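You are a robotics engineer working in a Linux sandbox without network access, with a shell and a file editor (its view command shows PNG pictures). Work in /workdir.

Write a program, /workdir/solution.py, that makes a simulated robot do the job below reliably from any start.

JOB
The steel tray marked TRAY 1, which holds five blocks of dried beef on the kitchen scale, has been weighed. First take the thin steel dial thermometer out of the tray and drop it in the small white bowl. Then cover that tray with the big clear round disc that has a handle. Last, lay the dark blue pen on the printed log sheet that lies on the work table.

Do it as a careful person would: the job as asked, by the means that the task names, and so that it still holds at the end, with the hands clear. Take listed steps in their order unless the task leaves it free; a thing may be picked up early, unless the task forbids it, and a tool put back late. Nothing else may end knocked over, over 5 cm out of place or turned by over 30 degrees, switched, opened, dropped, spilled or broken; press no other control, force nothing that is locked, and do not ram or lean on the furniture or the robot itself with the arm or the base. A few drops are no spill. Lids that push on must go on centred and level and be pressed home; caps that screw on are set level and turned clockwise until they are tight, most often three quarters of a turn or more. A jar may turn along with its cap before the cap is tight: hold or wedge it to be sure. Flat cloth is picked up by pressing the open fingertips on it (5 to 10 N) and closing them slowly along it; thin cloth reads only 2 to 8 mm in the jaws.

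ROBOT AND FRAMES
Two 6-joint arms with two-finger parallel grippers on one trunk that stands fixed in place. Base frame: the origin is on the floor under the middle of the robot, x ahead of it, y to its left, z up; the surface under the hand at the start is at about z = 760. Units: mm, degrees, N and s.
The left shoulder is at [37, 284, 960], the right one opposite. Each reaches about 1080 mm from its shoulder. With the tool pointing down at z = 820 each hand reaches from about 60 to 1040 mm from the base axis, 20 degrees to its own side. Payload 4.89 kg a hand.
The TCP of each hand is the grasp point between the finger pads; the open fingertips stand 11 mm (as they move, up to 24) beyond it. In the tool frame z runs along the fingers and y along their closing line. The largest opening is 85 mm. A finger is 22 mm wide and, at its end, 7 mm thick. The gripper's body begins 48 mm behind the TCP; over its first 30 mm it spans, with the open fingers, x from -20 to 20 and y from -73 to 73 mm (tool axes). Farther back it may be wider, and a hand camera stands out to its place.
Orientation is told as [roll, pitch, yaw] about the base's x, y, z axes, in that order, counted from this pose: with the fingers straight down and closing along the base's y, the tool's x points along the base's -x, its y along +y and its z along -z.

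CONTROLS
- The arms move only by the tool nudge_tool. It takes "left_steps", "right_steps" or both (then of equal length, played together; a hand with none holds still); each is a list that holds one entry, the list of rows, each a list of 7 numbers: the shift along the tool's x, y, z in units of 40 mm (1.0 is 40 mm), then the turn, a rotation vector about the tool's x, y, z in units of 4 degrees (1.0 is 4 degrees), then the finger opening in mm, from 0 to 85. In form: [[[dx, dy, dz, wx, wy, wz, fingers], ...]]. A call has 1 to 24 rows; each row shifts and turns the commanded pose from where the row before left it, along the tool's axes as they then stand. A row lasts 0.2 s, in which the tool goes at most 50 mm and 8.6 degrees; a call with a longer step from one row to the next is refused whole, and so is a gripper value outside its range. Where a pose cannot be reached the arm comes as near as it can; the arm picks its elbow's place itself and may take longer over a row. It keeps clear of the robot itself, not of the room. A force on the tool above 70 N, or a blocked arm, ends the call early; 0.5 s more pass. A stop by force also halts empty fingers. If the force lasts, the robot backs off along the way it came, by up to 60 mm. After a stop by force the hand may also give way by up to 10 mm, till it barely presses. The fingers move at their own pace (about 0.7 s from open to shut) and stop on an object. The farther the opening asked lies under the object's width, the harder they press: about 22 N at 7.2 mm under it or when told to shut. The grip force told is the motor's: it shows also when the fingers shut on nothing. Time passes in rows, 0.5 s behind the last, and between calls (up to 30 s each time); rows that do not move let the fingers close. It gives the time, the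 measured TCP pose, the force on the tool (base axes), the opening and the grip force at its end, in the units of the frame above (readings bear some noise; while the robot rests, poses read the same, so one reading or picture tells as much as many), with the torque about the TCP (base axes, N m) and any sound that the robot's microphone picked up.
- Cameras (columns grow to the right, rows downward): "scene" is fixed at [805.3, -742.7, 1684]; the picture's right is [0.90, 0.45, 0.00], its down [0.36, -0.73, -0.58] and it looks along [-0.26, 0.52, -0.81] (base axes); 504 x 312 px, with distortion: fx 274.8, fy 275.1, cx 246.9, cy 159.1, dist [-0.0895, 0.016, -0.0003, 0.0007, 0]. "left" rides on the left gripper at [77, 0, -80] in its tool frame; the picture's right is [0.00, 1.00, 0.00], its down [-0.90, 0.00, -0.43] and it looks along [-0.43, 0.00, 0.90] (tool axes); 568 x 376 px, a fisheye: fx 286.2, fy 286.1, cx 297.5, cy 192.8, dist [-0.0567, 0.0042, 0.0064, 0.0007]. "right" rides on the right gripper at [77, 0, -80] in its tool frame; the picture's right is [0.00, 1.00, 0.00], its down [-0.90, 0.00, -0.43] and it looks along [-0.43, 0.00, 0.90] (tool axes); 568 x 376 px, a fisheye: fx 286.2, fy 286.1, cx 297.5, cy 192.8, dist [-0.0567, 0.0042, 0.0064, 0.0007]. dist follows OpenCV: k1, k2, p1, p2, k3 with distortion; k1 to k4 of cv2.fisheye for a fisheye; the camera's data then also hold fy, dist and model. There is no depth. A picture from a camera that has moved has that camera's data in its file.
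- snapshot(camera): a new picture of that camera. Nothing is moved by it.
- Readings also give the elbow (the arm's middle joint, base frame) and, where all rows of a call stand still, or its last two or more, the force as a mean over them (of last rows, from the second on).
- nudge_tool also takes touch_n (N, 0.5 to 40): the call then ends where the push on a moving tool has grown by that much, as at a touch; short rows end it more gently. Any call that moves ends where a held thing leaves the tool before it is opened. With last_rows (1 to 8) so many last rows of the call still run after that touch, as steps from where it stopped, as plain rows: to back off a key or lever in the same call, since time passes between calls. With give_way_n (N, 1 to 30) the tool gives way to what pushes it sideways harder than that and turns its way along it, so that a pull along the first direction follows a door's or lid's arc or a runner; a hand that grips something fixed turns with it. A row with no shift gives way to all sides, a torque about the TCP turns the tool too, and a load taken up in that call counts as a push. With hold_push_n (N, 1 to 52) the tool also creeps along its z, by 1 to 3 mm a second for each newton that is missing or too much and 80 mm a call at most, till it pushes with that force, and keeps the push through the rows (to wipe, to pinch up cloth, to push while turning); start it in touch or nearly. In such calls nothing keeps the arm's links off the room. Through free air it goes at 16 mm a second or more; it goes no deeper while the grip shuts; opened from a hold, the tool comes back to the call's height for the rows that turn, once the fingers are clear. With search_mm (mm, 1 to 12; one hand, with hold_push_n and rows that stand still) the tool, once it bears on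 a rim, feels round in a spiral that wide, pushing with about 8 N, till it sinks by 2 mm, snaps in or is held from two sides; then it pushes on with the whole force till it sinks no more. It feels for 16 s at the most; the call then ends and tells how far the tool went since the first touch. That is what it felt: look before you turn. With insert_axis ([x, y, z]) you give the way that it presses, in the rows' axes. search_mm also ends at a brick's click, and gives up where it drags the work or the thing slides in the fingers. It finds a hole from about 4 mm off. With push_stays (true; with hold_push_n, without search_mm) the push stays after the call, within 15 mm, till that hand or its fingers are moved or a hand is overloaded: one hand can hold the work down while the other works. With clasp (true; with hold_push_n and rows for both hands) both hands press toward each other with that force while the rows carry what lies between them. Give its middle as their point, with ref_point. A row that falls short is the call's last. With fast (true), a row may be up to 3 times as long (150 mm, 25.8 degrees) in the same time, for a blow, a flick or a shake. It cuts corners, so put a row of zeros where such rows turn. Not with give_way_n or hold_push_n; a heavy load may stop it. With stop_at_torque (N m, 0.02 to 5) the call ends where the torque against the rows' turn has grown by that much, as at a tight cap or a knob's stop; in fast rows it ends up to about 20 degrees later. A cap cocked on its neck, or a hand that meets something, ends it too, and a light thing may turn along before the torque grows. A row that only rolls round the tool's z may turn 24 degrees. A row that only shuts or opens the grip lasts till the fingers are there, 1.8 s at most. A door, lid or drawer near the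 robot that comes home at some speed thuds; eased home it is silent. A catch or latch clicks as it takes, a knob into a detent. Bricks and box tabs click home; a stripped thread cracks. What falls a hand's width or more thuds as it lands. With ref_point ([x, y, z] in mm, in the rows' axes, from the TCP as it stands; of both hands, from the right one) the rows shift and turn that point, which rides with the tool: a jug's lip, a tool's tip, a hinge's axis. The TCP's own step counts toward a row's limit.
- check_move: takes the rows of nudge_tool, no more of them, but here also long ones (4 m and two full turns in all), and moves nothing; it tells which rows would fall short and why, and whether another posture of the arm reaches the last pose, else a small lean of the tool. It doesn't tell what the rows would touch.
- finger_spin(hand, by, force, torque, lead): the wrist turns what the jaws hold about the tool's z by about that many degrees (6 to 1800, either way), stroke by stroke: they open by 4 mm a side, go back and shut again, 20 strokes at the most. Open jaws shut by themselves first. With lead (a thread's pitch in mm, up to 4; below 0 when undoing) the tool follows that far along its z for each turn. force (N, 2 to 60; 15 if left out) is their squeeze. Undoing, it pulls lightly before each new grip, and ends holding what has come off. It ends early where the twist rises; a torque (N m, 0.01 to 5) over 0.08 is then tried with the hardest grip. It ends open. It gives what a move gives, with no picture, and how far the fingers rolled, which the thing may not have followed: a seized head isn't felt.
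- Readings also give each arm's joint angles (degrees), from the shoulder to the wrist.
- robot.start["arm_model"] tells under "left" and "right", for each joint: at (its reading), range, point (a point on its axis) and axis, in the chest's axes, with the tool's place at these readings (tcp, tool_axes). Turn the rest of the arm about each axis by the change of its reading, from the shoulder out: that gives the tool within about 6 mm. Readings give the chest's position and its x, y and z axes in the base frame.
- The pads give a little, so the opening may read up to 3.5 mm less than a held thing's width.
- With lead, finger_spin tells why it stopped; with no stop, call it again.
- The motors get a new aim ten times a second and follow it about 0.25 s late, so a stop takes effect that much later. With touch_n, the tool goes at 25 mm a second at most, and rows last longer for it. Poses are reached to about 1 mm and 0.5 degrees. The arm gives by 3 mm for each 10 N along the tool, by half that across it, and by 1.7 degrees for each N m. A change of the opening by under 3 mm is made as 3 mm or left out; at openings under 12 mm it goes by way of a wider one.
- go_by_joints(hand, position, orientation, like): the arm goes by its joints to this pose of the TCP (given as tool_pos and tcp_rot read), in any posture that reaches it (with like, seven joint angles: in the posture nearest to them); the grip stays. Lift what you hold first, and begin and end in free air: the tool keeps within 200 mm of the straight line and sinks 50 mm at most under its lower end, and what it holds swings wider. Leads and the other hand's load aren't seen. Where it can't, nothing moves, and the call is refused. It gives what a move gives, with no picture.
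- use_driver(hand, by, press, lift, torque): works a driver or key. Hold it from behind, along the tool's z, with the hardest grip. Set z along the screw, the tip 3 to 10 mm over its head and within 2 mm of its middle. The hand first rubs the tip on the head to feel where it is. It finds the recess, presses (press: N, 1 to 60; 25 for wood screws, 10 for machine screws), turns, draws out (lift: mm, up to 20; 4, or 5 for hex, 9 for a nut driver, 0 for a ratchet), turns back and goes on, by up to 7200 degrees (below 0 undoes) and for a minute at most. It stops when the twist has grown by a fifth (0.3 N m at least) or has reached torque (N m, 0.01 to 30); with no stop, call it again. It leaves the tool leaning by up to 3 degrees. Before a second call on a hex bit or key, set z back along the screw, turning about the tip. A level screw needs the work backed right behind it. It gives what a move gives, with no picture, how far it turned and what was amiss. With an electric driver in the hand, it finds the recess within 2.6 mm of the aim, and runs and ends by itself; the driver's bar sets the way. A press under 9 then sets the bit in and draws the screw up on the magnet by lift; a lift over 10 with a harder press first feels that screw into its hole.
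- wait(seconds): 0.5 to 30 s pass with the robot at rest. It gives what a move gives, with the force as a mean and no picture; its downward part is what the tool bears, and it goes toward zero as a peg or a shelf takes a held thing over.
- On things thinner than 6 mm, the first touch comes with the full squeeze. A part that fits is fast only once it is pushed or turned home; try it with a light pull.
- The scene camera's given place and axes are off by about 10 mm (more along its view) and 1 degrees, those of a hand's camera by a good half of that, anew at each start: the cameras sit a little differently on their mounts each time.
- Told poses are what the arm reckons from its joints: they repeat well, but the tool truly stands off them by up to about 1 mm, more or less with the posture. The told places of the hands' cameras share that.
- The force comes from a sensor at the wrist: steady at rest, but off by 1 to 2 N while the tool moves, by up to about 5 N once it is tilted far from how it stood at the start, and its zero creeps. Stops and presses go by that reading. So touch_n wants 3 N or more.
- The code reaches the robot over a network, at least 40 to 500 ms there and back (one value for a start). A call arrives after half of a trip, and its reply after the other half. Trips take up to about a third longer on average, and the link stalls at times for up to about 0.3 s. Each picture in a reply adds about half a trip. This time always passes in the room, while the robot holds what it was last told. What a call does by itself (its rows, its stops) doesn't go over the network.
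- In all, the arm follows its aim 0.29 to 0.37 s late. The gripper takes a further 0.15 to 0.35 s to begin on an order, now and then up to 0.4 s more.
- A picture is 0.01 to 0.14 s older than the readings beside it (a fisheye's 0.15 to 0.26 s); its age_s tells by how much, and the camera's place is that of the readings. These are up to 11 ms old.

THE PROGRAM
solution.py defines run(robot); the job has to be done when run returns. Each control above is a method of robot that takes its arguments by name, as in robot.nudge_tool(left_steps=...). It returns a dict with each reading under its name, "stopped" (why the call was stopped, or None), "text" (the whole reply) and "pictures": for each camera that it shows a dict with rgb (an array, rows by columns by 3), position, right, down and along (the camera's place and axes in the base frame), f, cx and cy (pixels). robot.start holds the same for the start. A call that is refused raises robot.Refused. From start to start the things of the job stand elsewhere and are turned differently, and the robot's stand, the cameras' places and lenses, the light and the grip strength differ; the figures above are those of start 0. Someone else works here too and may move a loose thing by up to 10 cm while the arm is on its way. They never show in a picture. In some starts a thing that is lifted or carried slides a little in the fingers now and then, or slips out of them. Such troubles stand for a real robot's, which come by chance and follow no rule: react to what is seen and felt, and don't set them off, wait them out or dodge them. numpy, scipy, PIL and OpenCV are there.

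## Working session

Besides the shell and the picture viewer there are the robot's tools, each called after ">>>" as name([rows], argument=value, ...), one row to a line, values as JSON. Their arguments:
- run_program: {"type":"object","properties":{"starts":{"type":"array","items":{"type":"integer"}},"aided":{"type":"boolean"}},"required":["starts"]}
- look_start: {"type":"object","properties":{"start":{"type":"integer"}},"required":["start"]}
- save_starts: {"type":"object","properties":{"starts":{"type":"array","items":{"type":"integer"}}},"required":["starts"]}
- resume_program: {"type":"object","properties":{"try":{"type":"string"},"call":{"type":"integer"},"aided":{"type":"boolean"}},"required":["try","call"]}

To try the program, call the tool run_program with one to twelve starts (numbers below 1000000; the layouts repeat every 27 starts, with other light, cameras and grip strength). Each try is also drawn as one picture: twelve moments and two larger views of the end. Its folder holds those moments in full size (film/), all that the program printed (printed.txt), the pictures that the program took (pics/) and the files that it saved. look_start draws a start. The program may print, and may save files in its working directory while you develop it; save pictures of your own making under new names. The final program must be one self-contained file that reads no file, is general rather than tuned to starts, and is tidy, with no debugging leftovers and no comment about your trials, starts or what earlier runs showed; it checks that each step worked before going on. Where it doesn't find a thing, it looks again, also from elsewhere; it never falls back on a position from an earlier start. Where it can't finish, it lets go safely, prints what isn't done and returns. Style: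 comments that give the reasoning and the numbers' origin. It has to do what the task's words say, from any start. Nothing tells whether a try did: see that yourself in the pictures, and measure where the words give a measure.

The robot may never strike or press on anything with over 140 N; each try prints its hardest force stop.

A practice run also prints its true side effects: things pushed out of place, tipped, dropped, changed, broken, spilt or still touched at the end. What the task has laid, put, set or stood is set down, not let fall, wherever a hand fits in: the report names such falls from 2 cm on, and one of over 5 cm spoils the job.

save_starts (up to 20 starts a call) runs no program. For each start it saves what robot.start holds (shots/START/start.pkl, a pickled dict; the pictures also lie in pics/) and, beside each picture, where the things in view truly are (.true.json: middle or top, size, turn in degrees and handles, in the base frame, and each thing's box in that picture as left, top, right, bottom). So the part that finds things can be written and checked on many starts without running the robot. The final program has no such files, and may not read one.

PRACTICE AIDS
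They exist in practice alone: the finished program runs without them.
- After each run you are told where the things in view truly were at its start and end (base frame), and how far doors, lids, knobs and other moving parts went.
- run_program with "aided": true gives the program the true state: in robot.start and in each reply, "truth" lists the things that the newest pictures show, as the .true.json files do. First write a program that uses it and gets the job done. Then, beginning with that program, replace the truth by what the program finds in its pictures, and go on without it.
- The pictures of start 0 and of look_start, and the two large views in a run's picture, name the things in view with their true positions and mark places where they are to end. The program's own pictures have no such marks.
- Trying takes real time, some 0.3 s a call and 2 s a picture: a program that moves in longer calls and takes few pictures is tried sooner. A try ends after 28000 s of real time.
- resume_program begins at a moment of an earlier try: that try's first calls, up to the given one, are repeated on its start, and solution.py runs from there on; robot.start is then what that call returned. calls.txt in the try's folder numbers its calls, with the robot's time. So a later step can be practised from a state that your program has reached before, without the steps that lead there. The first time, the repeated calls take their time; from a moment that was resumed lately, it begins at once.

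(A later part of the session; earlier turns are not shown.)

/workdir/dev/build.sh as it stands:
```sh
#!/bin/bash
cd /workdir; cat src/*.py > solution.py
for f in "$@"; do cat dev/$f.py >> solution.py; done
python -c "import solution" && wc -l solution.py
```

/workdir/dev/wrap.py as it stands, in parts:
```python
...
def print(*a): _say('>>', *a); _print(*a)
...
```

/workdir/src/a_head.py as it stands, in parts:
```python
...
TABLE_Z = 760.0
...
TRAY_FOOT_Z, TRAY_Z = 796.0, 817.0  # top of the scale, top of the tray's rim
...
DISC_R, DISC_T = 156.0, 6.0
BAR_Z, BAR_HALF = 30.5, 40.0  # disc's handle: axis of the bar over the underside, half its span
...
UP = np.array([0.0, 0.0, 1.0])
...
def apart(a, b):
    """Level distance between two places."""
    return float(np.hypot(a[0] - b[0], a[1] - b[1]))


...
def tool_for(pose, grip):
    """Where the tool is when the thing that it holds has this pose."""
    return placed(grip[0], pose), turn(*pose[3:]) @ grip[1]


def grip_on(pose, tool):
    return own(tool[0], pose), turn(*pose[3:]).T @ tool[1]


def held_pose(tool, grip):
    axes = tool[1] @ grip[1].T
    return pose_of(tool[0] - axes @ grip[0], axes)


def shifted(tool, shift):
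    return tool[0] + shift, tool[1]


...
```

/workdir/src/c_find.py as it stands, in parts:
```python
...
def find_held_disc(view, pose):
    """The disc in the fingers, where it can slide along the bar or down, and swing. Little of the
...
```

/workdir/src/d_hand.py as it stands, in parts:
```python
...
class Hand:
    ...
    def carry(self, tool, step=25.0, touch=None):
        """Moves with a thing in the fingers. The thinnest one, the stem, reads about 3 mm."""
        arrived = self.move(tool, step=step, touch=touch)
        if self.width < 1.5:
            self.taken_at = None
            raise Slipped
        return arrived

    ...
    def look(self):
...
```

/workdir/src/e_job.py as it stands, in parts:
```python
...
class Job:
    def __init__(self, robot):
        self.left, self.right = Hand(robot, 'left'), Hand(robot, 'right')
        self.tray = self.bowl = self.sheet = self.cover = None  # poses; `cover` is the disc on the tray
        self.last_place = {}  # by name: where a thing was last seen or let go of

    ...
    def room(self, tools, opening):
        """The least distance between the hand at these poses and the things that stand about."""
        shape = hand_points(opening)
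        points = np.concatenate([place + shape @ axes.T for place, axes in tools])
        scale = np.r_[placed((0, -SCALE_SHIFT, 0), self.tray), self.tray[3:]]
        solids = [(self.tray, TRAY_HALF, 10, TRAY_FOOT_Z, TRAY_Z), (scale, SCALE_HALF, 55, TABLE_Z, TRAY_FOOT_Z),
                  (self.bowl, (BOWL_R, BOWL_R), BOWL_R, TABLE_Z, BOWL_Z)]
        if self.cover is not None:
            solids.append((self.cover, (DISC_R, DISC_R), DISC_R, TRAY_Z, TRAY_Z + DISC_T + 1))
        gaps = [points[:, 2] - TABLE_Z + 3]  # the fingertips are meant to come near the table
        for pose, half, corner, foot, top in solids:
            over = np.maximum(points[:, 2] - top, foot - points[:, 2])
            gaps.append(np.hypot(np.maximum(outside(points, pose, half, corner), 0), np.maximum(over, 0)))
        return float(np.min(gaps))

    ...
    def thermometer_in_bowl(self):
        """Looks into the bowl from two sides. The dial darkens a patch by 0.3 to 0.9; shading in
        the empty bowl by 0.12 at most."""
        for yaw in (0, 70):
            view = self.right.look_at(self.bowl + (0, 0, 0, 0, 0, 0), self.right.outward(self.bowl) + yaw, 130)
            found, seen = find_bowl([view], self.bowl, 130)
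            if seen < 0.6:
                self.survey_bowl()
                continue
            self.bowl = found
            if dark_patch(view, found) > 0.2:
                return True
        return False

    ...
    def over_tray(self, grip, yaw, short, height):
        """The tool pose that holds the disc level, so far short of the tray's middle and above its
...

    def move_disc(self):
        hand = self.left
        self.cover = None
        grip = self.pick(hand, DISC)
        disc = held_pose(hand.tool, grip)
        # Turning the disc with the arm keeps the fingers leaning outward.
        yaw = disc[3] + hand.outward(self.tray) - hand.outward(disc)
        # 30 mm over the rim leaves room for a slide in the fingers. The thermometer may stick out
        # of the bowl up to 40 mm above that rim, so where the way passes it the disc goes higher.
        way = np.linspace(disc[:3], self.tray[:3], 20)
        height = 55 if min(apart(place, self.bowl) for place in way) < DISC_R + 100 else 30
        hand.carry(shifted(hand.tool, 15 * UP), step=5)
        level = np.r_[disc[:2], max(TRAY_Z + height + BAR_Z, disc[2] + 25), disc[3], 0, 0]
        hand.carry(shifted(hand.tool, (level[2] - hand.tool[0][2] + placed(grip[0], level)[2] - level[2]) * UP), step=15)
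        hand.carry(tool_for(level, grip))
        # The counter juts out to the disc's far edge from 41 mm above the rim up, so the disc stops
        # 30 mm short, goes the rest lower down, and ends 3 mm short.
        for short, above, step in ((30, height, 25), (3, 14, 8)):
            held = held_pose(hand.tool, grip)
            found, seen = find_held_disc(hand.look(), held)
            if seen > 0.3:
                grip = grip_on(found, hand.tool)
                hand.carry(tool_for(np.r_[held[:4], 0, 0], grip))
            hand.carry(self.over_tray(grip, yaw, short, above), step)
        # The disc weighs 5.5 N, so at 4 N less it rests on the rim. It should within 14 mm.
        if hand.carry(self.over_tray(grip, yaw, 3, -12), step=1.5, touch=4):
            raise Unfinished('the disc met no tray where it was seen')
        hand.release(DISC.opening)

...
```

View /workdir/view/a.png

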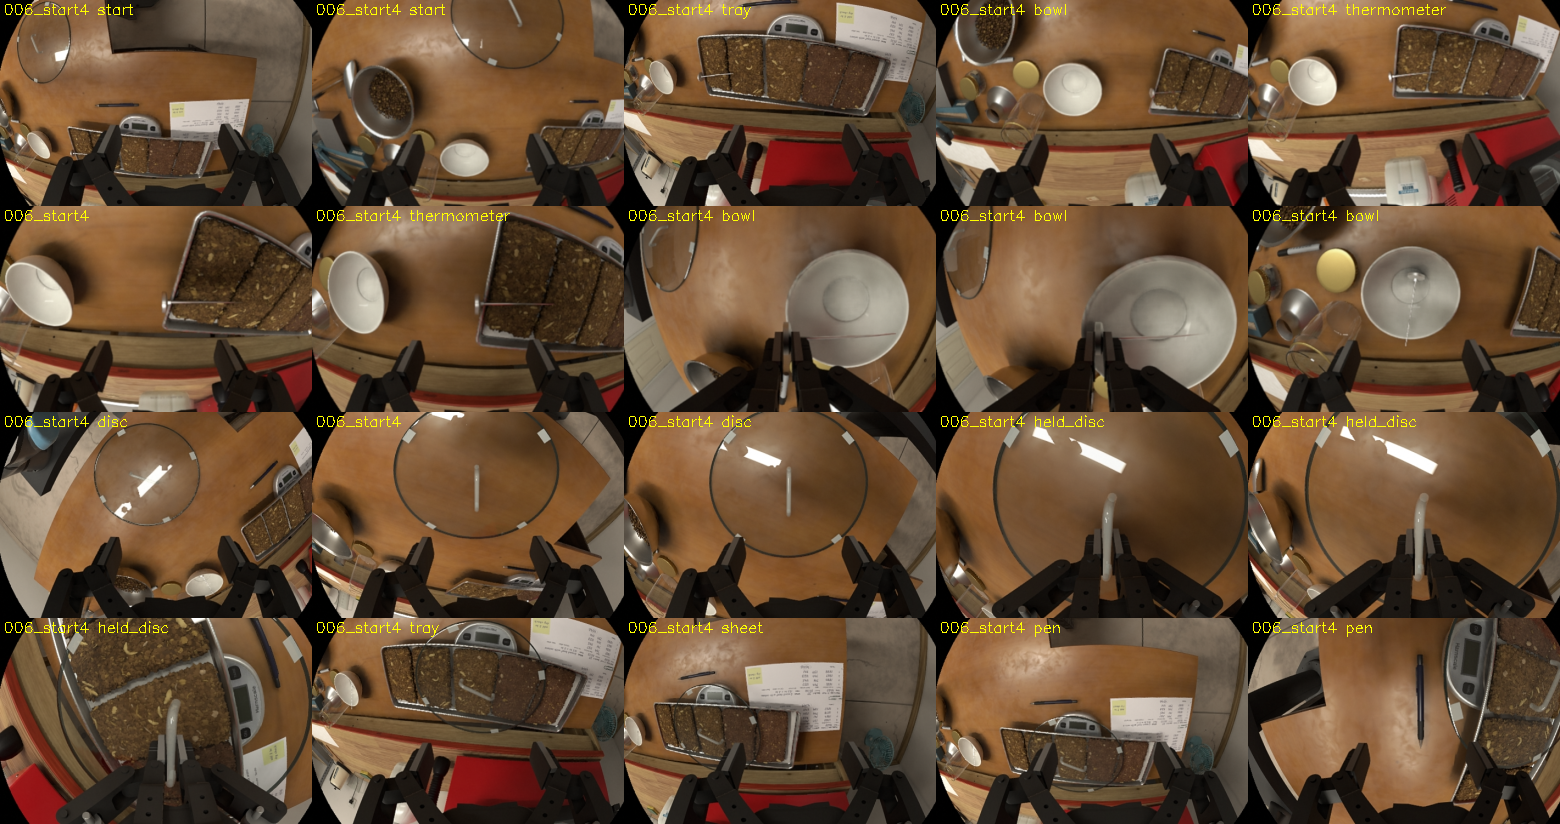

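```bash
cd /workdir; python - <<'E'
s=open('src/e_job.py').read()
s=s.replace("""        gaps = [points[:, 2] - TABLE_Z + 3]  # the fingertips are meant to come near the table
""","""        gaps = [np.where(points[:, 2] > TABLE_Z + 0.5, np.inf, 0)]  # the fingertips may come near the table
""")
a=s.index("        # 30 mm over the rim leaves"); b=s.index("        # The disc weighs 5.5 N")
s=s[:a]+'''        # 38 mm over the rim leaves room for a slide in the fingers. The thermometer may stick out
        # of the bowl up to 40 mm above that rim, so where the way passes it the disc goes higher.
        way = np.linspace(disc[:3], self.tray[:3], 20)
        height = 55 if min(apart(place, self.bowl) for place in way) < DISC_R + 100 else 38
        lift = max(TRAY_Z + height + BAR_Z - disc[2], 30)
        hand.carry(shifted(hand.tool, 15 * UP), step=5)
        hand.carry(shifted(hand.tool, (lift - 15) * UP), step=15)
        # The counter juts out to the disc's far edge from 41 mm above the rim up, so the disc stops
        # 30 mm short, goes the rest lower down, and ends 2 mm short.
        for short, above, step in ((30, height, 25), (2, 14, 8)):
            grip = self.level_disc(grip)
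            hand.carry(self.over_tray(grip, yaw, short, above), step)
'''+s[b:]
s=s.replace("self.over_tray(grip, yaw, 3, -12)","self.over_tray(grip, yaw, 2, -12)")
s=s.replace('''    def move_disc(self):''','''    def level_disc(self, grip):
        """Looks how the disc hangs; if it has slid or is tilted, puts it level at the height
        meant for it. Gives the grip as it now is."""
        hand = self.left
        meant = held_pose(hand.tool, grip)
        found, seen = find_held_disc(hand.look(), meant)
        found = found if seen > 0.3 else meant
        grip = grip_on(found, hand.tool)
        if meant[2] - found[2] > 4 or np.abs(found[4:]).max() > 3:
            hand.carry(tool_for(np.r_[found[:2], meant[2], found[3], 0, 0], grip), step=8)
        return grip

    def move_disc(self):''')
s=s.replace("self.bowl + (0, 0, 0, 0, 0, 0)","self.bowl")
open('src/e_job.py','w').write(s)
E
dev/build.sh wrap
cat > dev/sum.py <<'E'
import sys,glob,re
for d in sorted(sum([glob.glob('runs/'+g+'*') for g in sys.argv[1].split(',')],[])):
    L=open(d+'/trace.txt').read().splitlines(); o=[]
    for l in L:
        m=re.match(r'\s+#(\d+) find_(\w+) .*seen (\S+) (err \[([^\]]*)\])?',l)
        if m: o.append('%s%s%s'%({'thermometer':'th','held_disc':'hd'}.get(m[2],m[2]),m[3][1:],'(%s)'%','.join(str(int(float(x))) for x in m[5].split()) if m[5] and max(abs(float(x)) for x in m[5].split())>4 else ''))
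        elif 'dark_patch' in l: o.append('dark'+l.split()[-1])
        elif 'mount' in l: o.append('m'+l.split()[1])
        elif 'NOT THERE' in l: o.append('<touch z%s>'%re.search(r'\[([^\]]*)\]',l)[1].split()[2] if 'force on the tool changed' in l else '<<'+l[:170]+'>>')
        elif 'MOVED' in l: o.append('{'+l.strip()+'}')
        elif l.startswith('>>'): o.append('|' if 'Done' in l else '**'+l[3:]+'**')
        elif 'Error' in l: o.append(l)
    print(d[5:],' '.join(o))
E
```

```text
1064 solution.py
```

>>> run_program(starts=[4,10,13,16,18,26], aided=true)

```text
start 4: the program ran to its end; ended at 154 s after 75 calls; force stops 0; side effects: none; picture: runs/007_start4/film.png
truly, at the start (base frame, mm): dial thermometer middle [845.0, -128.0, 819.0], turned 4.0 degrees; small bowl middle [838.0, -396.0, 794.0], turned 176.0 degrees; clear baffle disc middle [413.0, -267.0, 778.0], turned 25.0 degrees; steel tray middle [847.0, 83.0, 806.0], turned -96.0 degrees; ballpoint pen middle [663.0, 23.0, 765.0], turned 90.0 degrees; batch log sheet middle [758.0, 341.0, 760.0], its own corners [[644.0, 475.0, 760.0], [657.0, 197.0, 760.0], [873.0, 207.0, 760.0], [860.0, 485.0, 760.0]], 100% lying open; mixing bowl middle [630.0, -610.0, 810.0], turned -90.0 degrees; scale on key middle [738.0, 143.0, 785.0], slid to -0.0 (shut 0.0, open 2.0); tare key middle [729.0, 56.0, 785.0], slid to -0.0 (shut 0.0, open 2.0); door latch middle [935.0, 93.0, 1213.0], turned to 0.0 degrees (shut 0.0, open 90.0); jar lid middle [805.0, -540.0, 768.0], turned -90.0 degrees; dark beef block middle [854.0, 173.0, 807.0], turned -96.0 degrees; kitchen scale middle [800.0, 91.0, 778.0], turned -96.0 degrees; beef and onion block middle [819.0, -124.0, 807.0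], turned -96.0 degrees; beef and onion block middle [844.0, 71.0, 807.0], turned -96.0 degrees; marker pen middle [749.0, -637.0, 768.0], turned 178.0 degrees
truly, at the end (base frame, mm): dial thermometer middle [866.0, -397.0, 808.0], turned -102.0 degrees; small bowl middle [838.0, -396.0, 794.0], turned 177.0 degrees; clear baffle disc middle [839.0, 84.0, 835.0], turned 64.0 degrees; steel tray middle [847.0, 83.0, 806.0], turned -96.0 degrees; ballpoint pen middle [756.0, 362.0, 765.0], turned -86.0 degrees; batch log sheet middle [758.0, 343.0, 760.0], its own corners [[645.0, 478.0, 760.0], [656.0, 199.0, 760.0], [872.0, 208.0, 760.0], [860.0, 487.0, 760.0]], 100% lying open; mixing bowl middle [630.0, -610.0, 810.0], turned -90.0 degrees; scale on key middle [738.0, 143.0, 785.0], slid to -0.0 (shut 0.0, open 2.0); dark beef block middle [865.0, 265.0, 807.0], turned -96.0 degrees; paper clip middle [751.0, 461.0, 761.0], turned -86.0 degrees; dark beef block middle [854.0, 173.0, 807.0], turned -96.0 degrees; scoop middle [615.0, -775.0, 781.0], turned 0.0 degrees; tare key middle [729.0, 56.0, 785.0], slid to -0.0 (shut 0.0, open 2.0); marker pen middle [749.0, -637.0, 768.0], turned 178.0 degrees; open foil bag middle [560.0, -925.0, 883.0]; kitchen scale middle [800.0, 91.0, 778.0], turned -96.0 degrees
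truly, parts that move: scale on key slides from 0 (shut) to 2 (open) mm: -0 at the start, -0 to -0 on the way, -0 at the end; tare key slides from 0 (shut) to 2 (open) mm: -0 at the start, -0 to -0 on the way, -0 at the end; door latch turns from 0 (shut) to 90 (open) degrees: 0 at the start, 0 to 0 on the way, 0 at the end; dryer door turns from 0 (shut) to 115 (open) degrees: 0 at the start, 0 to 0 on the way, 0 at the end; flashlight tail button slides from 0 (shut) to 2 (open) mm: -0 at the start, -0 to -0 on the way, -0 at the end
Done: thermometer into the bowl.
Done: disc onto the tray.
Done: pen onto the log sheet.

start 10: the program ran to its end; ended at 255 s after 136 calls; force stops 0; side effects: none; picture: runs/007_start10/film.png
truly, at the start (base frame, mm): dial thermometer middle [895.0, -128.0, 819.0], turned 4.0 degrees; small bowl middle [870.0, -298.0, 794.0], turned -7.0 degrees; clear baffle disc middle [541.0, -200.0, 778.0], turned 93.0 degrees; steel tray middle [897.0, 83.0, 806.0], turned -96.0 degrees; ballpoint pen middle [696.0, 58.0, 765.0], turned -75.0 degrees; batch log sheet middle [809.0, 341.0, 760.0], its own corners [[694.0, 475.0, 760.0], [707.0, 197.0, 760.0], [923.0, 206.0, 760.0], [910.0, 485.0, 760.0]], 100% lying open; scale on key middle [788.0, 143.0, 785.0], slid to -0.0 (shut 0.0, open 2.0); tare key middle [779.0, 56.0, 785.0], slid to -0.0 (shut 0.0, open 2.0)
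truly, at the end (base frame, mm): dial thermometer middle [871.0, -301.0, 807.0], turned -82.0 degrees; small bowl middle [869.0, -299.0, 794.0], turned -9.0 degrees; clear baffle disc middle [887.0, 78.0, 835.0], turned 126.0 degrees; steel tray middle [897.0, 83.0, 806.0], turned -96.0 degrees; ballpoint pen middle [719.0, 348.0, 765.0], turned -86.0 degrees; batch log sheet middle [809.0, 341.0, 760.0], its own corners [[694.0, 475.0, 760.0], [707.0, 197.0, 760.0], [923.0, 206.0, 760.0], [910.0, 485.0, 760.0]], 100% lying open; mixing bowl middle [680.0, -610.0, 810.0], turned -90.0 degrees; scale on key middle [788.0, 143.0, 785.0], slid to -0.0 (shut 0.0, open 2.0); scoop middle [665.0, -775.0, 781.0], turned 0.0 degrees; paper clip middle [801.0, 459.0, 761.0], turned -86.0 degrees; dark beef block middle [915.0, 265.0, 807.0], turned -96.0 degrees; open foil bag middle [610.0, -925.0, 883.0]; tare key middle [779.0, 56.0, 785.0], slid to -0.0 (shut 0.0, open 2.0); dark beef block middle [904.0, 172.0, 807.0], turned -96.0 degrees; marker pen middle [799.0, -637.0, 768.0], turned 178.0 degrees; marker cap middle [797.0, -687.0, 768.0], turned 177.0 degrees
truly, parts that move: scale on key slides from 0 (shut) to 2 (open) mm: -0 at the start, -0 to -0 on the way, -0 at the end; tare key slides from 0 (shut) to 2 (open) mm: -0 at the start, -0 to -0 on the way, -0 at the end; door latch turns from 0 (shut) to 90 (open) degrees: 0 at the start, 0 to 0 on the way, 0 at the end; dryer door turns from 0 (shut) to 115 (open) degrees: 0 at the start, 0 to 0 on the way, 0 at the end; flashlight tail button slides from 0 (shut) to 2 (open) mm: -0 at the start, -0 to -0 on the way, -0 at the end
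Done: thermometer into the bowl.
The disc is not in its place; trying again.
The disc is not in its place; trying again.
Done: disc onto the tray.
The pen slipped out of the fingers.
The pen is not in its place; trying again.
The pen slipped out of the fingers.
Done: pen onto the log sheet.

start 13: the program ran to its end; ended at 174 s after 93 calls; force stops 0; side effects: none; picture: runs/007_start13/film.png
truly, at the start (base frame, mm): dial thermometer middle [895.0, -78.0, 819.0], turned 4.0 degrees; small bowl middle [954.0, -335.0, 794.0], turned 23.0 degrees; clear baffle disc middle [474.0, -170.0, 778.0], turned 83.0 degrees; steel tray middle [897.0, 133.0, 806.0], turned -96.0 degrees; ballpoint pen middle [631.0, 101.0, 765.0], turned 90.0 degrees; batch log sheet middle [809.0, 391.0, 760.0], its own corners [[694.0, 525.0, 760.0], [707.0, 247.0, 760.0], [923.0, 256.0, 760.0], [910.0, 535.0, 760.0]], 100% lying open; scale on key middle [788.0, 193.0, 785.0], slid to -0.0 (shut 0.0, open 2.0); tare key middle [779.0, 106.0, 785.0], slid to -0.0 (shut 0.0, open 2.0); mixing bowl middle [680.0, -560.0, 810.0], turned -90.0 degrees
truly, at the end (base frame, mm): dial thermometer middle [952.0, -338.0, 806.0], turned -135.0 degrees; small bowl middle [953.0, -335.0, 794.0], turned 22.0 degrees; clear baffle disc middle [892.0, 133.0, 835.0], turned 117.0 degrees; steel tray middle [897.0, 133.0, 806.0], turned -96.0 degrees; ballpoint pen middle [746.0, 384.0, 765.0], turned 91.0 degrees; batch log sheet middle [809.0, 391.0, 760.0], its own corners [[694.0, 525.0, 760.0], [707.0, 247.0, 760.0], [923.0, 256.0, 760.0], [910.0, 535.0, 760.0]], 100% lying open; mixing bowl middle [680.0, -560.0, 810.0], turned -90.0 degrees; scale on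 key middle [788.0, 193.0, 785.0], slid to -0.0 (shut 0.0, open 2.0); open foil bag middle [610.0, -875.0, 883.0]; scoop middle [665.0, -725.0, 781.0], turned 0.0 degrees; tare key middle [779.0, 106.0, 785.0], slid to -0.0 (shut 0.0, open 2.0); dark beef block middle [904.0, 222.0, 807.0], turned -96.0 degrees; dark beef block middle [915.0, 315.0, 807.0], turned -96.0 degrees; kitchen scale middle [850.0, 141.0, 778.0], turned -96.0 degrees; paper clip middle [801.0, 509.0, 761.0], turned -86.0 degrees; marker pen middle [799.0, -587.0, 768.0], turned 178.0 degrees
truly, parts that move: scale on key slides from 0 (shut) to 2 (open) mm: -0 at the start, -0 to -0 on the way, -0 at the end; tare key slides from 0 (shut) to 2 (open) mm: -0 at the start, -0 to -0 on the way, -0 at the end; door latch turns from 0 (shut) to 90 (open) degrees: 0 at the start, 0 to 0 on the way, 0 at the end; dryer door turns from 0 (shut) to 115 (open) degrees: 0 at the start, 0 to 0 on the way, 0 at the end; flashlight tail button slides from 0 (shut) to 2 (open) mm: -0 at the start, -0 to -0 on the way, -0 at the end
Done: thermometer into the bowl.
The disc was not gripped well; looking again.
Done: disc onto the tray.
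Done: pen onto the log sheet.

start 16: the program ran to its end; ended at 165 s after 77 calls; force stops 0; side effects: none; picture: runs/007_start16/film.png
truly, at the start (base frame, mm): dial thermometer middle [895.0, -128.0, 819.0], turned 4.0 degrees; small bowl middle [953.0, -330.0, 794.0], turned -38.0 degrees; clear baffle disc middle [445.0, -285.0, 778.0], turned 162.0 degrees; steel tray middle [897.0, 83.0, 806.0], turned -96.0 degrees; ballpoint pen middle [610.0, 224.0, 765.0], turned 14.0 degrees; batch log sheet middle [808.0, 341.0, 760.0], its own corners [[694.0, 475.0, 760.0], [707.0, 197.0, 760.0], [923.0, 207.0, 760.0], [910.0, 485.0, 760.0]], 100% lying open; scale on key middle [788.0, 143.0, 785.0], slid to -0.0 (shut 0.0, open 2.0); tare key middle [779.0, 56.0, 785.0], slid to -0.0 (shut 0.0, open 2.0); beef and onion block middle [869.0, -124.0, 807.0], turned -96.0 degrees
truly, at the end (base frame, mm): dial thermometer middle [985.0, -353.0, 811.0], turned 57.0 degrees; small bowl middle [953.0, -330.0, 794.0], turned -38.0 degrees; clear baffle disc middle [891.0, 85.0, 835.0], turned -159.0 degrees; steel tray middle [897.0, 83.0, 806.0], turned -96.0 degrees; ballpoint pen middle [748.0, 338.0, 765.0], turned 93.0 degrees; batch log sheet middle [808.0, 341.0, 760.0], its own corners [[694.0, 475.0, 760.0], [707.0, 197.0, 760.0], [923.0, 207.0, 760.0], [910.0, 485.0, 760.0]], 100% lying open; mixing bowl middle [680.0, -610.0, 810.0], turned -90.0 degrees; scale on key middle [788.0, 143.0, 785.0], slid to -0.0 (shut 0.0, open 2.0); scoop middle [665.0, -775.0, 781.0], turned 0.0 degrees; paper clip middle [801.0, 459.0, 761.0], turned -86.0 degrees; dark beef block middle [915.0, 265.0, 807.0], turned -96.0 degrees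; open foil bag middle [610.0, -925.0, 883.0]; tare key middle [779.0, 56.0, 785.0], slid to -0.0 (shut 0.0, open 2.0); dark beef block middle [904.0, 173.0, 807.0], turned -96.0 degrees; marker pen middle [799.0, -637.0, 768.0], turned 178.0 degrees; kitchen scale middle [850.0, 91.0, 778.0], turned -96.0 degrees
truly, parts that move: scale on key slides from 0 (shut) to 2 (open) mm: -0 at the start, -0 to -0 on the way, -0 at the end; tare key slides from 0 (shut) to 2 (open) mm: -0 at the start, -0 to -0 on the way, -0 at the end; door latch turns from 0 (shut) to 90 (open) degrees: 0 at the start, 0 to 0 on the way, 0 at the end; dryer door turns from 0 (shut) to 115 (open) degrees: 0 at the start, 0 to 0 on the way, 0 at the end; flashlight tail button slides from 0 (shut) to 2 (open) mm: -0 at the start, -0 to -0 on the way, -0 at the end
Done: thermometer into the bowl.
Done: disc onto the tray.
Done: pen onto the log sheet.

start 18: the program ran to its end; ended at 211 s after 76 calls; force stops 1, the hardest at 77 N; side effects: none; picture: runs/007_start18/film.png
truly, at the start (base frame, mm): dial thermometer middle [895.0, -178.0, 819.0], turned 4.0 degrees; small bowl middle [987.0, -360.0, 794.0], turned -71.0 degrees; clear baffle disc middle [434.0, -367.0, 778.0], turned -176.0 degrees; steel tray middle [897.0, 33.0, 806.0], turned -96.0 degrees; ballpoint pen middle [585.0, 196.0, 765.0], turned -99.0 degrees; batch log sheet middle [809.0, 291.0, 760.0], its own corners [[694.0, 425.0, 760.0], [707.0, 147.0, 760.0], [923.0, 156.0, 760.0], [910.0, 435.0, 760.0]], 100% lying open; beef and onion block middle [869.0, -174.0, 807.0], turned -96.0 degrees; beef and onion block middle [882.0, -81.0, 807.0], turned -96.0 degrees; mixing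 bowl middle [680.0, -660.0, 810.0], turned -90.0 degrees; scale on key middle [788.0, 93.0, 785.0], slid to -0.0 (shut 0.0, open 2.0); door latch middle [985.0, 43.0, 1213.0], turned to 0.0 degrees (shut 0.0, open 90.0); jar lid middle [855.0, -590.0, 768.0], turned -90.0 degrees
truly, at the end (base frame, mm): dial thermometer middle [913.0, -250.0, 821.0], turned 2.0 degrees; small bowl middle [987.0, -360.0, 794.0], turned -71.0 degrees; clear baffle disc middle [434.0, -367.0, 778.0], turned -176.0 degrees; steel tray middle [897.0, 33.0, 806.0], turned -96.0 degrees; ballpoint pen middle [585.0, 196.0, 765.0], turned -99.0 degrees; batch log sheet middle [809.0, 291.0, 760.0], its own corners [[694.0, 425.0, 760.0], [707.0, 147.0, 760.0], [923.0, 156.0, 760.0], [910.0, 435.0, 760.0]], 100% lying open; scale on key middle [788.0, 93.0, 785.0], slid to -0.0 (shut 0.0, open 2.0); tare key middle [779.0, 6.0, 785.0], slid to -0.0 (shut 0.0, open 2.0); kitchen scale middle [850.0, 41.0, 778.0], turned -96.0 degrees; dark beef block middle [904.0, 122.0, 807.0], turned -96.0 degrees; beef and onion block middle [894.0, 21.0, 807.0], turned -96.0 degrees; baking paper liner middle [897.0, 33.0, 799.0], its own corners [[833.0, 289.0, 799.0], [781.0, -204.0, 799.0], [961.0, -223.0, 799.0], [1013.0, 271.0, 799.0]], 100% lying open; dark beef block middle [915.0, 215.0, 807.0], turned -96.0 degrees; beef and onion block middle [882.0, -81.0, 807.0], turned -96.0 degrees; paper clip middle [801.0, 409.0, 761.0], turned -86.0 degrees; beef and onion block middle [869.0, -175.0, 807.0], turned -96.0 degrees
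truly, parts that move: scale on key slides from 0 (shut) to 2 (open) mm: -0 at the start, -0 to -0 on the way, -0 at the end; door latch turns from 0 (shut) to 90 (open) degrees: 0 at the start, 0 to 0 on the way, 0 at the end; tare key slides from 0 (shut) to 2 (open) mm: -0 at the start, -0 to -0 on the way, -0 at the end; dryer door turns from 0 (shut) to 115 (open) degrees: 0 at the start, 0 to 0 on the way, 0 at the end; flashlight tail button slides from 0 (shut) to 2 (open) mm: -0 at the start, -0 to -0 on the way, -0 at the end
The thermometer slipped out of the fingers.
The thermometer is not in its place; trying again.
Stopped, because the thermometer was not found. Not done: thermometer into the bowl, disc onto the tray, pen onto the log sheet.

start 26: the program ran to its end; ended at 237 s after 125 calls; force stops 0; side effects: none; picture: runs/007_start26/film.png
truly, at the start (base frame, mm): dial thermometer middle [845.0, -128.0, 819.0], turned 4.0 degrees; small bowl middle [831.0, -323.0, 794.0], turned -18.0 degrees; clear baffle disc middle [411.0, -178.0, 778.0], turned 72.0 degrees; steel tray middle [847.0, 83.0, 806.0], turned -96.0 degrees; ballpoint pen middle [652.0, 10.0, 765.0], turned 102.0 degrees; batch log sheet middle [759.0, 341.0, 760.0], its own corners [[644.0, 475.0, 760.0], [657.0, 197.0, 760.0], [873.0, 206.0, 760.0], [860.0, 485.0, 760.0]], 100% lying open; scale on key middle [738.0, 143.0, 785.0], slid to -0.0 (shut 0.0, open 2.0); tare key middle [729.0, 56.0, 785.0], slid to -0.0 (shut 0.0, open 2.0); dark beef block middle [854.0, 172.0, 807.0], turned -96.0 degrees; mixing bowl middle [630.0, -610.0, 810.0], turned -90.0 degrees; kitchen scale middle [800.0, 91.0, 778.0], turned -96.0 degrees; beef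 and onion block middle [819.0, -124.0, 807.0], turned -96.0 degrees; dark beef block middle [865.0, 265.0, 807.0], turned -96.0 degrees
truly, at the end (base frame, mm): dial thermometer middle [860.0, -323.0, 808.0], turned -103.0 degrees; small bowl middle [831.0, -323.0, 794.0], turned -18.0 degrees; clear baffle disc middle [843.0, 84.0, 835.0], turned 108.0 degrees; steel tray middle [847.0, 83.0, 806.0], turned -96.0 degrees; ballpoint pen middle [698.0, 341.0, 765.0], turned 92.0 degrees; batch log sheet middle [759.0, 341.0, 760.0], its own corners [[644.0, 475.0, 760.0], [657.0, 197.0, 760.0], [873.0, 206.0, 760.0], [860.0, 485.0, 760.0]], 100% lying open; mixing bowl middle [630.0, -610.0, 810.0], turned -90.0 degrees; scale on key middle [738.0, 143.0, 785.0], slid to -0.0 (shut 0.0, open 2.0); dark beef block middle [865.0, 265.0, 807.0], turned -96.0 degrees; paper clip middle [751.0, 459.0, 761.0], turned -86.0 degrees; scoop middle [615.0, -775.0, 781.0], turned 0.0 degrees; dark beef block middle [854.0, 172.0, 807.0], turned -96.0 degrees; tare key middle [729.0, 56.0, 785.0], slid to -0.0 (shut 0.0, open 2.0); marker pen middle [749.0, -637.0, 768.0], turned 178.0 degrees; open foil bag middle [560.0, -925.0, 883.0]; kitchen scale middle [800.0, 91.0, 778.0], turned -96.0 degrees
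truly, parts that move: scale on key slides from 0 (shut) to 2 (open) mm: -0 at the start, -0 to -0 on the way, -0 at the end; tare key slides from 0 (shut) to 2 (open) mm: -0 at the start, -0 to -0 on the way, -0 at the end; door latch turns from 0 (shut) to 90 (open) degrees: 0 at the start, 0 to 0 on the way, 0 at the end; dryer door turns from 0 (shut) to 115 (open) degrees: 0 at the start, 0 to 0 on the way, 0 at the end; flashlight tail button slides from 0 (shut) to 2 (open) mm: -0 at the start, -0 to -0 on the way, -0 at the end
Done: thermometer into the bowl.
The disc slipped out of the fingers.
The disc is not in its place; trying again.
Done: disc onto the tray.
The pen was not gripped well; looking again.
The pen slipped out of the fingers.
The pen is not in its place; trying again.
Done: pen onto the log sheet.
```

```bash
cd /workdir && python dev/sum.py 007; wc -l src/*.py; cat runs/007_start18/trace.txt | cut -c1-220 | head -150
```

```text
007_start10 m0.81 tray.67(-8,-4,0) m0.90 bowl.98 th.79 th.90 bowl.86 bowl.75 bowl.92 dark0.56 | disc.90(-7,3,0) disc.82(-2,5,0) hd.42 hd.28 hd.38 <touch z853.> tray.57(-10,-3,0) disc.24(-11,-7,0) tray.42(-9,7,0) disc.26(-16,0,0) **The disc is not in its place; trying again.** disc.53(-9,1,0) disc.75(-5,3,0) hd.35(-5,2,-2) hd.35(-5,5,-2) hd.40 <touch z854.> tray.56(-10,-3,0) disc.29(-11,-4,0) tray.40(-10,8,0) disc.27(-16,2,0) **The disc is not in its place; trying again.** disc.50(-6,-1,0) disc.74(-5,3,0) hd.41 hd.44 hd.45 <touch z854.> tray.54(-10,-4,0) disc.50(-9,-3,0) | sheet.77(-9,-3,0) pen.91(-7,-5,0) pen.94 <<215.2 l [621. 126. 807.] yaw -74 lean 30 w 0.0 F [-0.  0. -0.] el 114 NOT THERE [621. 126. 806.] stopped in row 4 (left hand): the held thing left the tool; the commanded>> **The pen slipped out of the fingers.**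 sheet.75(-6,-2,0) pen.48(121,465,0) **The pen is not in its place; trying again.** pen.90 pen.94 <<246.6 l [773. 392. 804.] yaw -87 lean 1 w 0.0 F [-0.  0.  1.] el 84 NOT THERE [799. 390. 804.] stopped in row 6 (left hand): the held thing left the tool; the commanded p>> **The pen slipped out of the fingers.** sheet.77(-7,-3,0) pen.97 |
007_start13 m0.85 tray.71 m0.87 bowl.96 th.81 th.90 bowl.98 bowl.84 bowl.95 dark0.30 | disc.91 disc.93 **The disc was not gripped well; looking again.** disc.95 disc.94 hd.49 hd.49 hd.44 <touch z854.> tray.63(-6,-1,0) disc.68 | sheet.77 pen.94 pen.94 sheet.76 pen.99 |
007_start16 m0.86 tray.71 m0.88 bowl.94 th.76 th.85 bowl.96 {MOVED small bowl [953.0, -330.0, 794.0] [952.0, -329.0, 795.0]} bowl.97 {MOVED small bowl [952.0, -329.0, 795.0] [953.0, -330.0, 794.0]} bowl.96 dark0.29 | disc.73 disc.96 hd.70 hd.66 hd.50 <touch z853.> tray.67 disc.69 | sheet.79 pen.97 pen.98 sheet.75 pen.98 |
007_start18 m0.77 tray.70 m0.87 bowl.92 th.72 th.85 << 42.2 r [ 924. -334.  900.] yaw -131 lean 26 w 11.5 F [-18.  -2.   3.] el 34 NOT THERE [ 942. -333.  901.] stopped in row 24 (right hand): the held thing left the tool; t>> bowl.93 << 44.1 r [ 921. -341.  878.] yaw -132 lean 24 w 1.3 F [-13.  -3.   0.] el 35 NOT THERE [ 943. -336.  878.] stopped in row 5 (right hand): the force on the tool passed its >> **The thermometer slipped out of the fingers.** << 45.3 r [ 924. -340.  906.] yaw -133 lean 24 w 0.0 F [ 0. -1. -0.] el 34 NOT THERE [ 921. -341.  905.] stopped in row 3 (right hand): the held thing left the tool; the co>> bowl.99 dark0.11 bowl.97 dark0.10 **The thermometer is not in its place; trying again.** th.59 th.50(43,77,-2) th.57(40,-11,-53) th.54(18,44,-51) th.44(41,76,-2) th.53(41,16,-53) th.45(47,78,-2) th.48(-53,64,-2) th.55(-158,396,-2) th.42(-330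,447,-57) th.58(10,0,-2) th.35(-63,10,-2) th.58(-71,114,-2) th.39(-66,114,-2) th.48(-53,63,-2) th.55(-159,396,-2) th.42(-145,407,-2) **Stopped, because the thermometer was not found. Not done: thermometer into the bowl, disc onto the tray, pen onto the log sheet.**
007_start26 m0.87 tray.75 m0.89 bowl.99 th.86 th.89 bowl.86 bowl.68 bowl.90 dark0.44 | disc.92 disc.94 hd.75 << 80.6 l [ 412. -177.  867.] yaw -109 lean 12 w 0.0 F [-0.  0. -1.] el 96 NOT THERE [ 412. -177.  892.] stopped in row 5 (left hand): the held thing left the tool; the com>> **The disc slipped out of the fingers.** tray.75 disc.09(369,358,56) tray.77 disc.18(377,263,47) **The disc is not in its place; trying again.** disc.61 disc.94 disc.95 hd.75 hd.65 hd.68 <touch z853.> tray.73 disc.75 | sheet.78 pen.92 pen.95 **The pen was not gripped well; looking again.** pen.98 pen.95 <<191.7 l [584. 194. 805.] yaw -81 lean 0 w 0.0 F [-0.  1. -1.] el 111 NOT THERE [599. 349. 805.] stopped in row 5 (left hand): the held thing left the tool; the commanded >> **The pen slipped out of the fingers.** sheet.76 pen.63(188,19,0) **The pen is not in its place; trying again.** pen.93 pen.96 sheet.77 pen.99 |
007_start4 m0.88 tray.74(-6,0,0) m0.91 bowl.98 th.82 th.89 bowl.89 bowl.75 bowl.92 dark0.40 | disc.73 disc.97 hd.61 hd.61 hd.58 <touch z853.> tray.71(-5,0,0) disc.72 | sheet.80 pen.95(-6,2,0) pen.95 {MOVED batch log sheet [758.0, 341.0, 760.0] [758.0, 343.0, 760.0]} <touch z792.> sheet.78 pen.94 |
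  129 src/a_head.py
  190 src/b_view.py
  128 src/c_find.py
  177 src/d_hand.py
  381 src/e_job.py
 1005 total
  2.3 l [ 749.  117. 1087.] yaw 0 lean 16 w 85.3 F [ 0. -0.  0.] el 71 
  mount 0.77 [ 0.7 -0.2  5.1]
  #2 find_tray [899.  32. 817. -96.   0.   0.] seen 0.70 err [ 2. -1.  0.] true yaw -96.0 tilt 0 1.1s
  6.2 l [ 600.  301. 1050.] yaw -0 lean 0 w 85.3 F [0. 0. 0.] el 96 
  7.8 r [ 743. -336. 1097.] yaw -0 lean 8 w 85.3 F [-0. -0.  0.] el 74 
  mount 0.87 [ 7.8  1.3 -6.8]
  #3 find_bowl [ 987. -359.  828.    0.    0.    0.] seen 0.92 err [0. 1. 0.] true yaw -71.0 tilt 0 0.1s
 10.6 r [ 741. -170. 1079.] yaw -0 lean 20 w 85.3 F [-0.  0.  1.] el 81 
  #4 find_thermometer [ 899. -237.  819.   94.    0.    0.] seen 0.72 err [ 0. -1.  0.] true yaw 4.0 tilt 90 5.5s
 18.5 r [ 854. -240.  919.] yaw 5 lean 25 w 85.3 F [ 0. -0.  0.] el 80 
 20.6 r [ 899. -237.  928.] yaw 4 lean 0 w 85.3 F [-1. -0. -0.] el 37 
  #6 find_thermometer [ 898. -235.  819.   94.    0.    0.] seen 0.85 err [-1.  0.  0.] true yaw 4.0 tilt 90 3.3s
 26.0 r [ 899. -235.  908.] yaw 4 lean 0 w 23.5 F [ 0. -1. -0.] el 38 
 27.2 r [ 898. -236.  908.] yaw 4 lean 0 w 23.5 F [ 0. -0. -0.] el 39 
 29.8 r [ 899. -236.  870.] yaw 4 lean 0 w 23.5 F [-0. -1.  0.] el 41 
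 32.6 r [ 898. -235.  848.] yaw 4 lean 0 w 23.5 F [-0.  0.  0.] el 44 
 34.4 r [ 898. -235.  848.] yaw 4 lean 0 w 7.1 F [-0.  0.  0.] el 44 
 36.2 r [ 898. -236.  883.] yaw 4 lean 0 w 7.1 F [ 0.  0. -1.] el 41 
 42.2 r [ 924. -334.  900.] yaw -131 lean 26 w 11.5 F [-18.  -2.   3.] el 34 NOT THERE [ 942. -333.  901.] stopped in row 24 (right hand): the held thing left the tool; the commanded pose is now th
  #7 find_bowl [ 988. -362.  828.    0.    0.    0.] seen 0.93 err [ 1. -2.  0.] true yaw -71.0 tilt 0 0.0s
 44.1 r [ 921. -341.  878.] yaw -132 lean 24 w 1.3 F [-13.  -3.   0.] el 35 NOT THERE [ 943. -336.  878.] stopped in row 5 (right hand): the force on the tool passed its limit at 77 N (the reading
>> The thermometer slipped out of the fingers.
 45.3 r [ 924. -340.  906.] yaw -133 lean 24 w 0.0 F [ 0. -1. -0.] el 34 NOT THERE [ 921. -341.  905.] stopped in row 3 (right hand): the held thing left the tool; the commanded pose is now the
 51.9 r [ 961. -363.  955.] yaw 4 lean 12 w 85.3 F [ 0. -0.  0.] el 38 
  #8 find_bowl [ 986. -360.  828.    0.    0.    0.] seen 0.99 err [-1.  0.  0.] true yaw -71.0 tilt 0 0.0s
  dark_patch 0.11
 55.4 r [ 969. -361.  957.] yaw 74 lean 8 w 85.3 F [ 0. -0.  0.] el 24 
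  #9 find_bowl [ 984. -359.  828.    0.    0.    0.] seen 0.97 err [-2.  1.  0.] true yaw -71.0 tilt 0 0.0s
  dark_patch 0.10
>> The thermometer is not in its place; trying again.
 59.5 r [ 741. -358. 1049.] yaw 5 lean 32 w 85.3 F [ 1. -0.  0.] el 102 
  #10 find_thermometer [ 856. -273.  819.   23.    0.    0.] seen 0.59 err [-3. -0. -2.] true yaw 2.0 tilt 180 3.0s
 67.0 r [ 837. -231.  919.] yaw -67 lean 25 w 85.3 F [ 0. -0.  0.] el 62 
 69.0 r [ 857. -273.  929.] yaw -67 lean 0 w 85.3 F [-0. -0. -0.] el 54 
  #12 find_thermometer [ 933. -226.  819.   66.    0.    0.] seen 0.50 err [43. 77. -2.] true yaw 2.0 tilt 180 3.5s
 76.3 r [ 741. -170. 1079.] yaw 0 lean 20 w 85.3 F [1. 0. 0.] el 81 
  #13 find_thermometer [ 896. -249.  774.  348.    6.    0.] seen 0.57 err [ 40. -11. -53.] true yaw 2.0 tilt 180 5.4s
 85.9 r [ 887. -295.  875.] yaw 78 lean 25 w 85.3 F [ 0. -0.  0.] el 60 
 88.0 r [ 896. -249.  885.] yaw 78 lean 0 w 85.3 F [ 0. -0. -0.] el 43 
  #15 find_thermometer [ 908. -259.  765.   66.   -5.    0.] seen 0.54 err [ 18.  44. -51.] true yaw 2.0 tilt 180 3.4s
 96.4 r [ 866. -242.  864.] yaw -24 lean 25 w 85.3 F [ 0. -0.  0.] el 76 
 98.4 r [ 907. -259.  875.] yaw -24 lean 0 w 85.3 F [-0. -0.  0.] el 40 
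  #17 find_thermometer [ 930. -227.  819.   65.    0.    0.] seen 0.44 err [41. 76. -2.] true yaw 2.0 tilt 180 3.7s
104.8 r [ 754. -289. 1097.] yaw 30 lean 8 w 85.3 F [-0.  0.  0.] el 70 
  #18 find_thermometer [ 900. -253.  774.   19.    6.    0.] seen 0.53 err [ 41.  16. -53.] true yaw 2.0 tilt 180 5.6s
114.9 r [ 885. -210.  873.] yaw -71 lean 25 w 85.3 F [ 0. -0. -0.] el 47 
117.0 r [ 900. -252.  886.] yaw -71 lean 1 w 85.3 F [ 0.  0. -0.] el 42 
  #20 find_thermometer [ 941. -227.  819.   71.    0.    0.] seen 0.45 err [47. 78. -2.] true yaw 2.0 tilt 180 3.5s
123.1 r [ 720. -182. 1100.] yaw -20 lean 0 w 85.3 F [ 0. -0. -0.] el 62 
  #21 find_thermometer [ 847. -130.  819.  283.    0.    0.] seen 0.48 err [-53.  64.  -2.] true yaw 2.0 tilt 180 5.8s
132.0 r [ 741.   10. 1086.] yaw 30 lean 16 w 85.3 F [ 1. -0.  0.] el 58 
  #22 find_thermometer [699. 129. 819.  16.   0.   0.] seen 0.55 err [-158.  396.   -2.] true yaw 2.0 tilt 180 5.8s
142.0 r [713.  84. 920.] yaw 106 lean 25 w 85.3 F [ 0. -0. -0.] el 61 
144.1 r [698. 130. 929.] yaw 106 lean 0 w 85.3 F [-0.  0. -0.] el 43 
  #24 find_thermometer [575. 139. 764.  82.  -0.   0.] seen 0.42 err [-330.  447.  -57.] true yaw 2.0 tilt 180 4.0s
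153.2 r [ 743. -169. 1080.] yaw 0 lean 20 w 85.3 F [-0. -0.  1.] el 81 
  #25 find_thermometer [ 867. -234.  819.  344.    0.    0.] seen 0.58 err [10. -0. -2.] true yaw 2.0 tilt 180 5.6s
162.6 r [ 853. -279.  919.] yaw 73 lean 25 w 85.3 F [0. 0. 0.] el 69 
164.8 r [ 867. -233.  929.] yaw 73 lean 0 w 85.3 F [0. 0. 0.] el 48 
  #27 find_thermometer [ 902. -265.  819.  155.    0.    0.] seen 0.35 err [-63.  10.  -2.] true yaw 2.0 tilt 180 4.0s
171.4 r [ 755. -289. 1097.] yaw 30 lean 8 w 85.3 F [-0. -0.  0.] el 70 
  #28 find_thermometer [ 784. -131.  819.  355.    0.    0.] seen 0.58 err [-71. 114.  -2.] true yaw 2.0 tilt 180 5.1s
180.1 r [ 780. -178.  918.] yaw 85 lean 25 w 85.3 F [-0. -0.  0.] el 77 
182.1 r [ 784. -130.  929.] yaw 85 lean 0 w 85.3 F [ 0. -1. -0.] el 62 
  #30 find_thermometer [ 789. -130.  819.  354.    0.    0.] seen 0.39 err [-66. 114.  -2.] true yaw 2.0 tilt 180 3.5s
190.0 r [ 720. -179. 1100.] yaw -20 lean 0 w 85.3 F [ 0. -0. -1.] el 61 
  #31 find_thermometer [ 847. -130.  819.  282.    0.    0.] seen 0.48 err [-53.  63.  -2.] true yaw 2.0 tilt 180 5.4s
198.8 r [ 741.   10. 1086.] yaw 30 lean 16 w 85.3 F [-0. -1.  0.] el 59 
  #32 find_thermometer [699. 129. 819.  18.   0.   0.] seen 0.55 err [-159.  396.   -2.] true yaw 2.0 tilt 180 5.7s
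208.7 r [712.  86. 920.] yaw 108 lean 25 w 85.3 F [-0. -1. -0.] el 60 
210.7 r [699. 128. 930.] yaw 107 lean 0 w 85.3 F [ 0. -1.  0.] el 43 
  #34 find_thermometer [715. 133. 819.  24.   0.   0.] seen 0.42 err [-145.  407.   -2.] true yaw 2.0 tilt 180 3.8s
>> Stopped, because the thermometer was not found. Not done: thermometer into the bowl, disc onto the tray, pen onto the log sheet.
```

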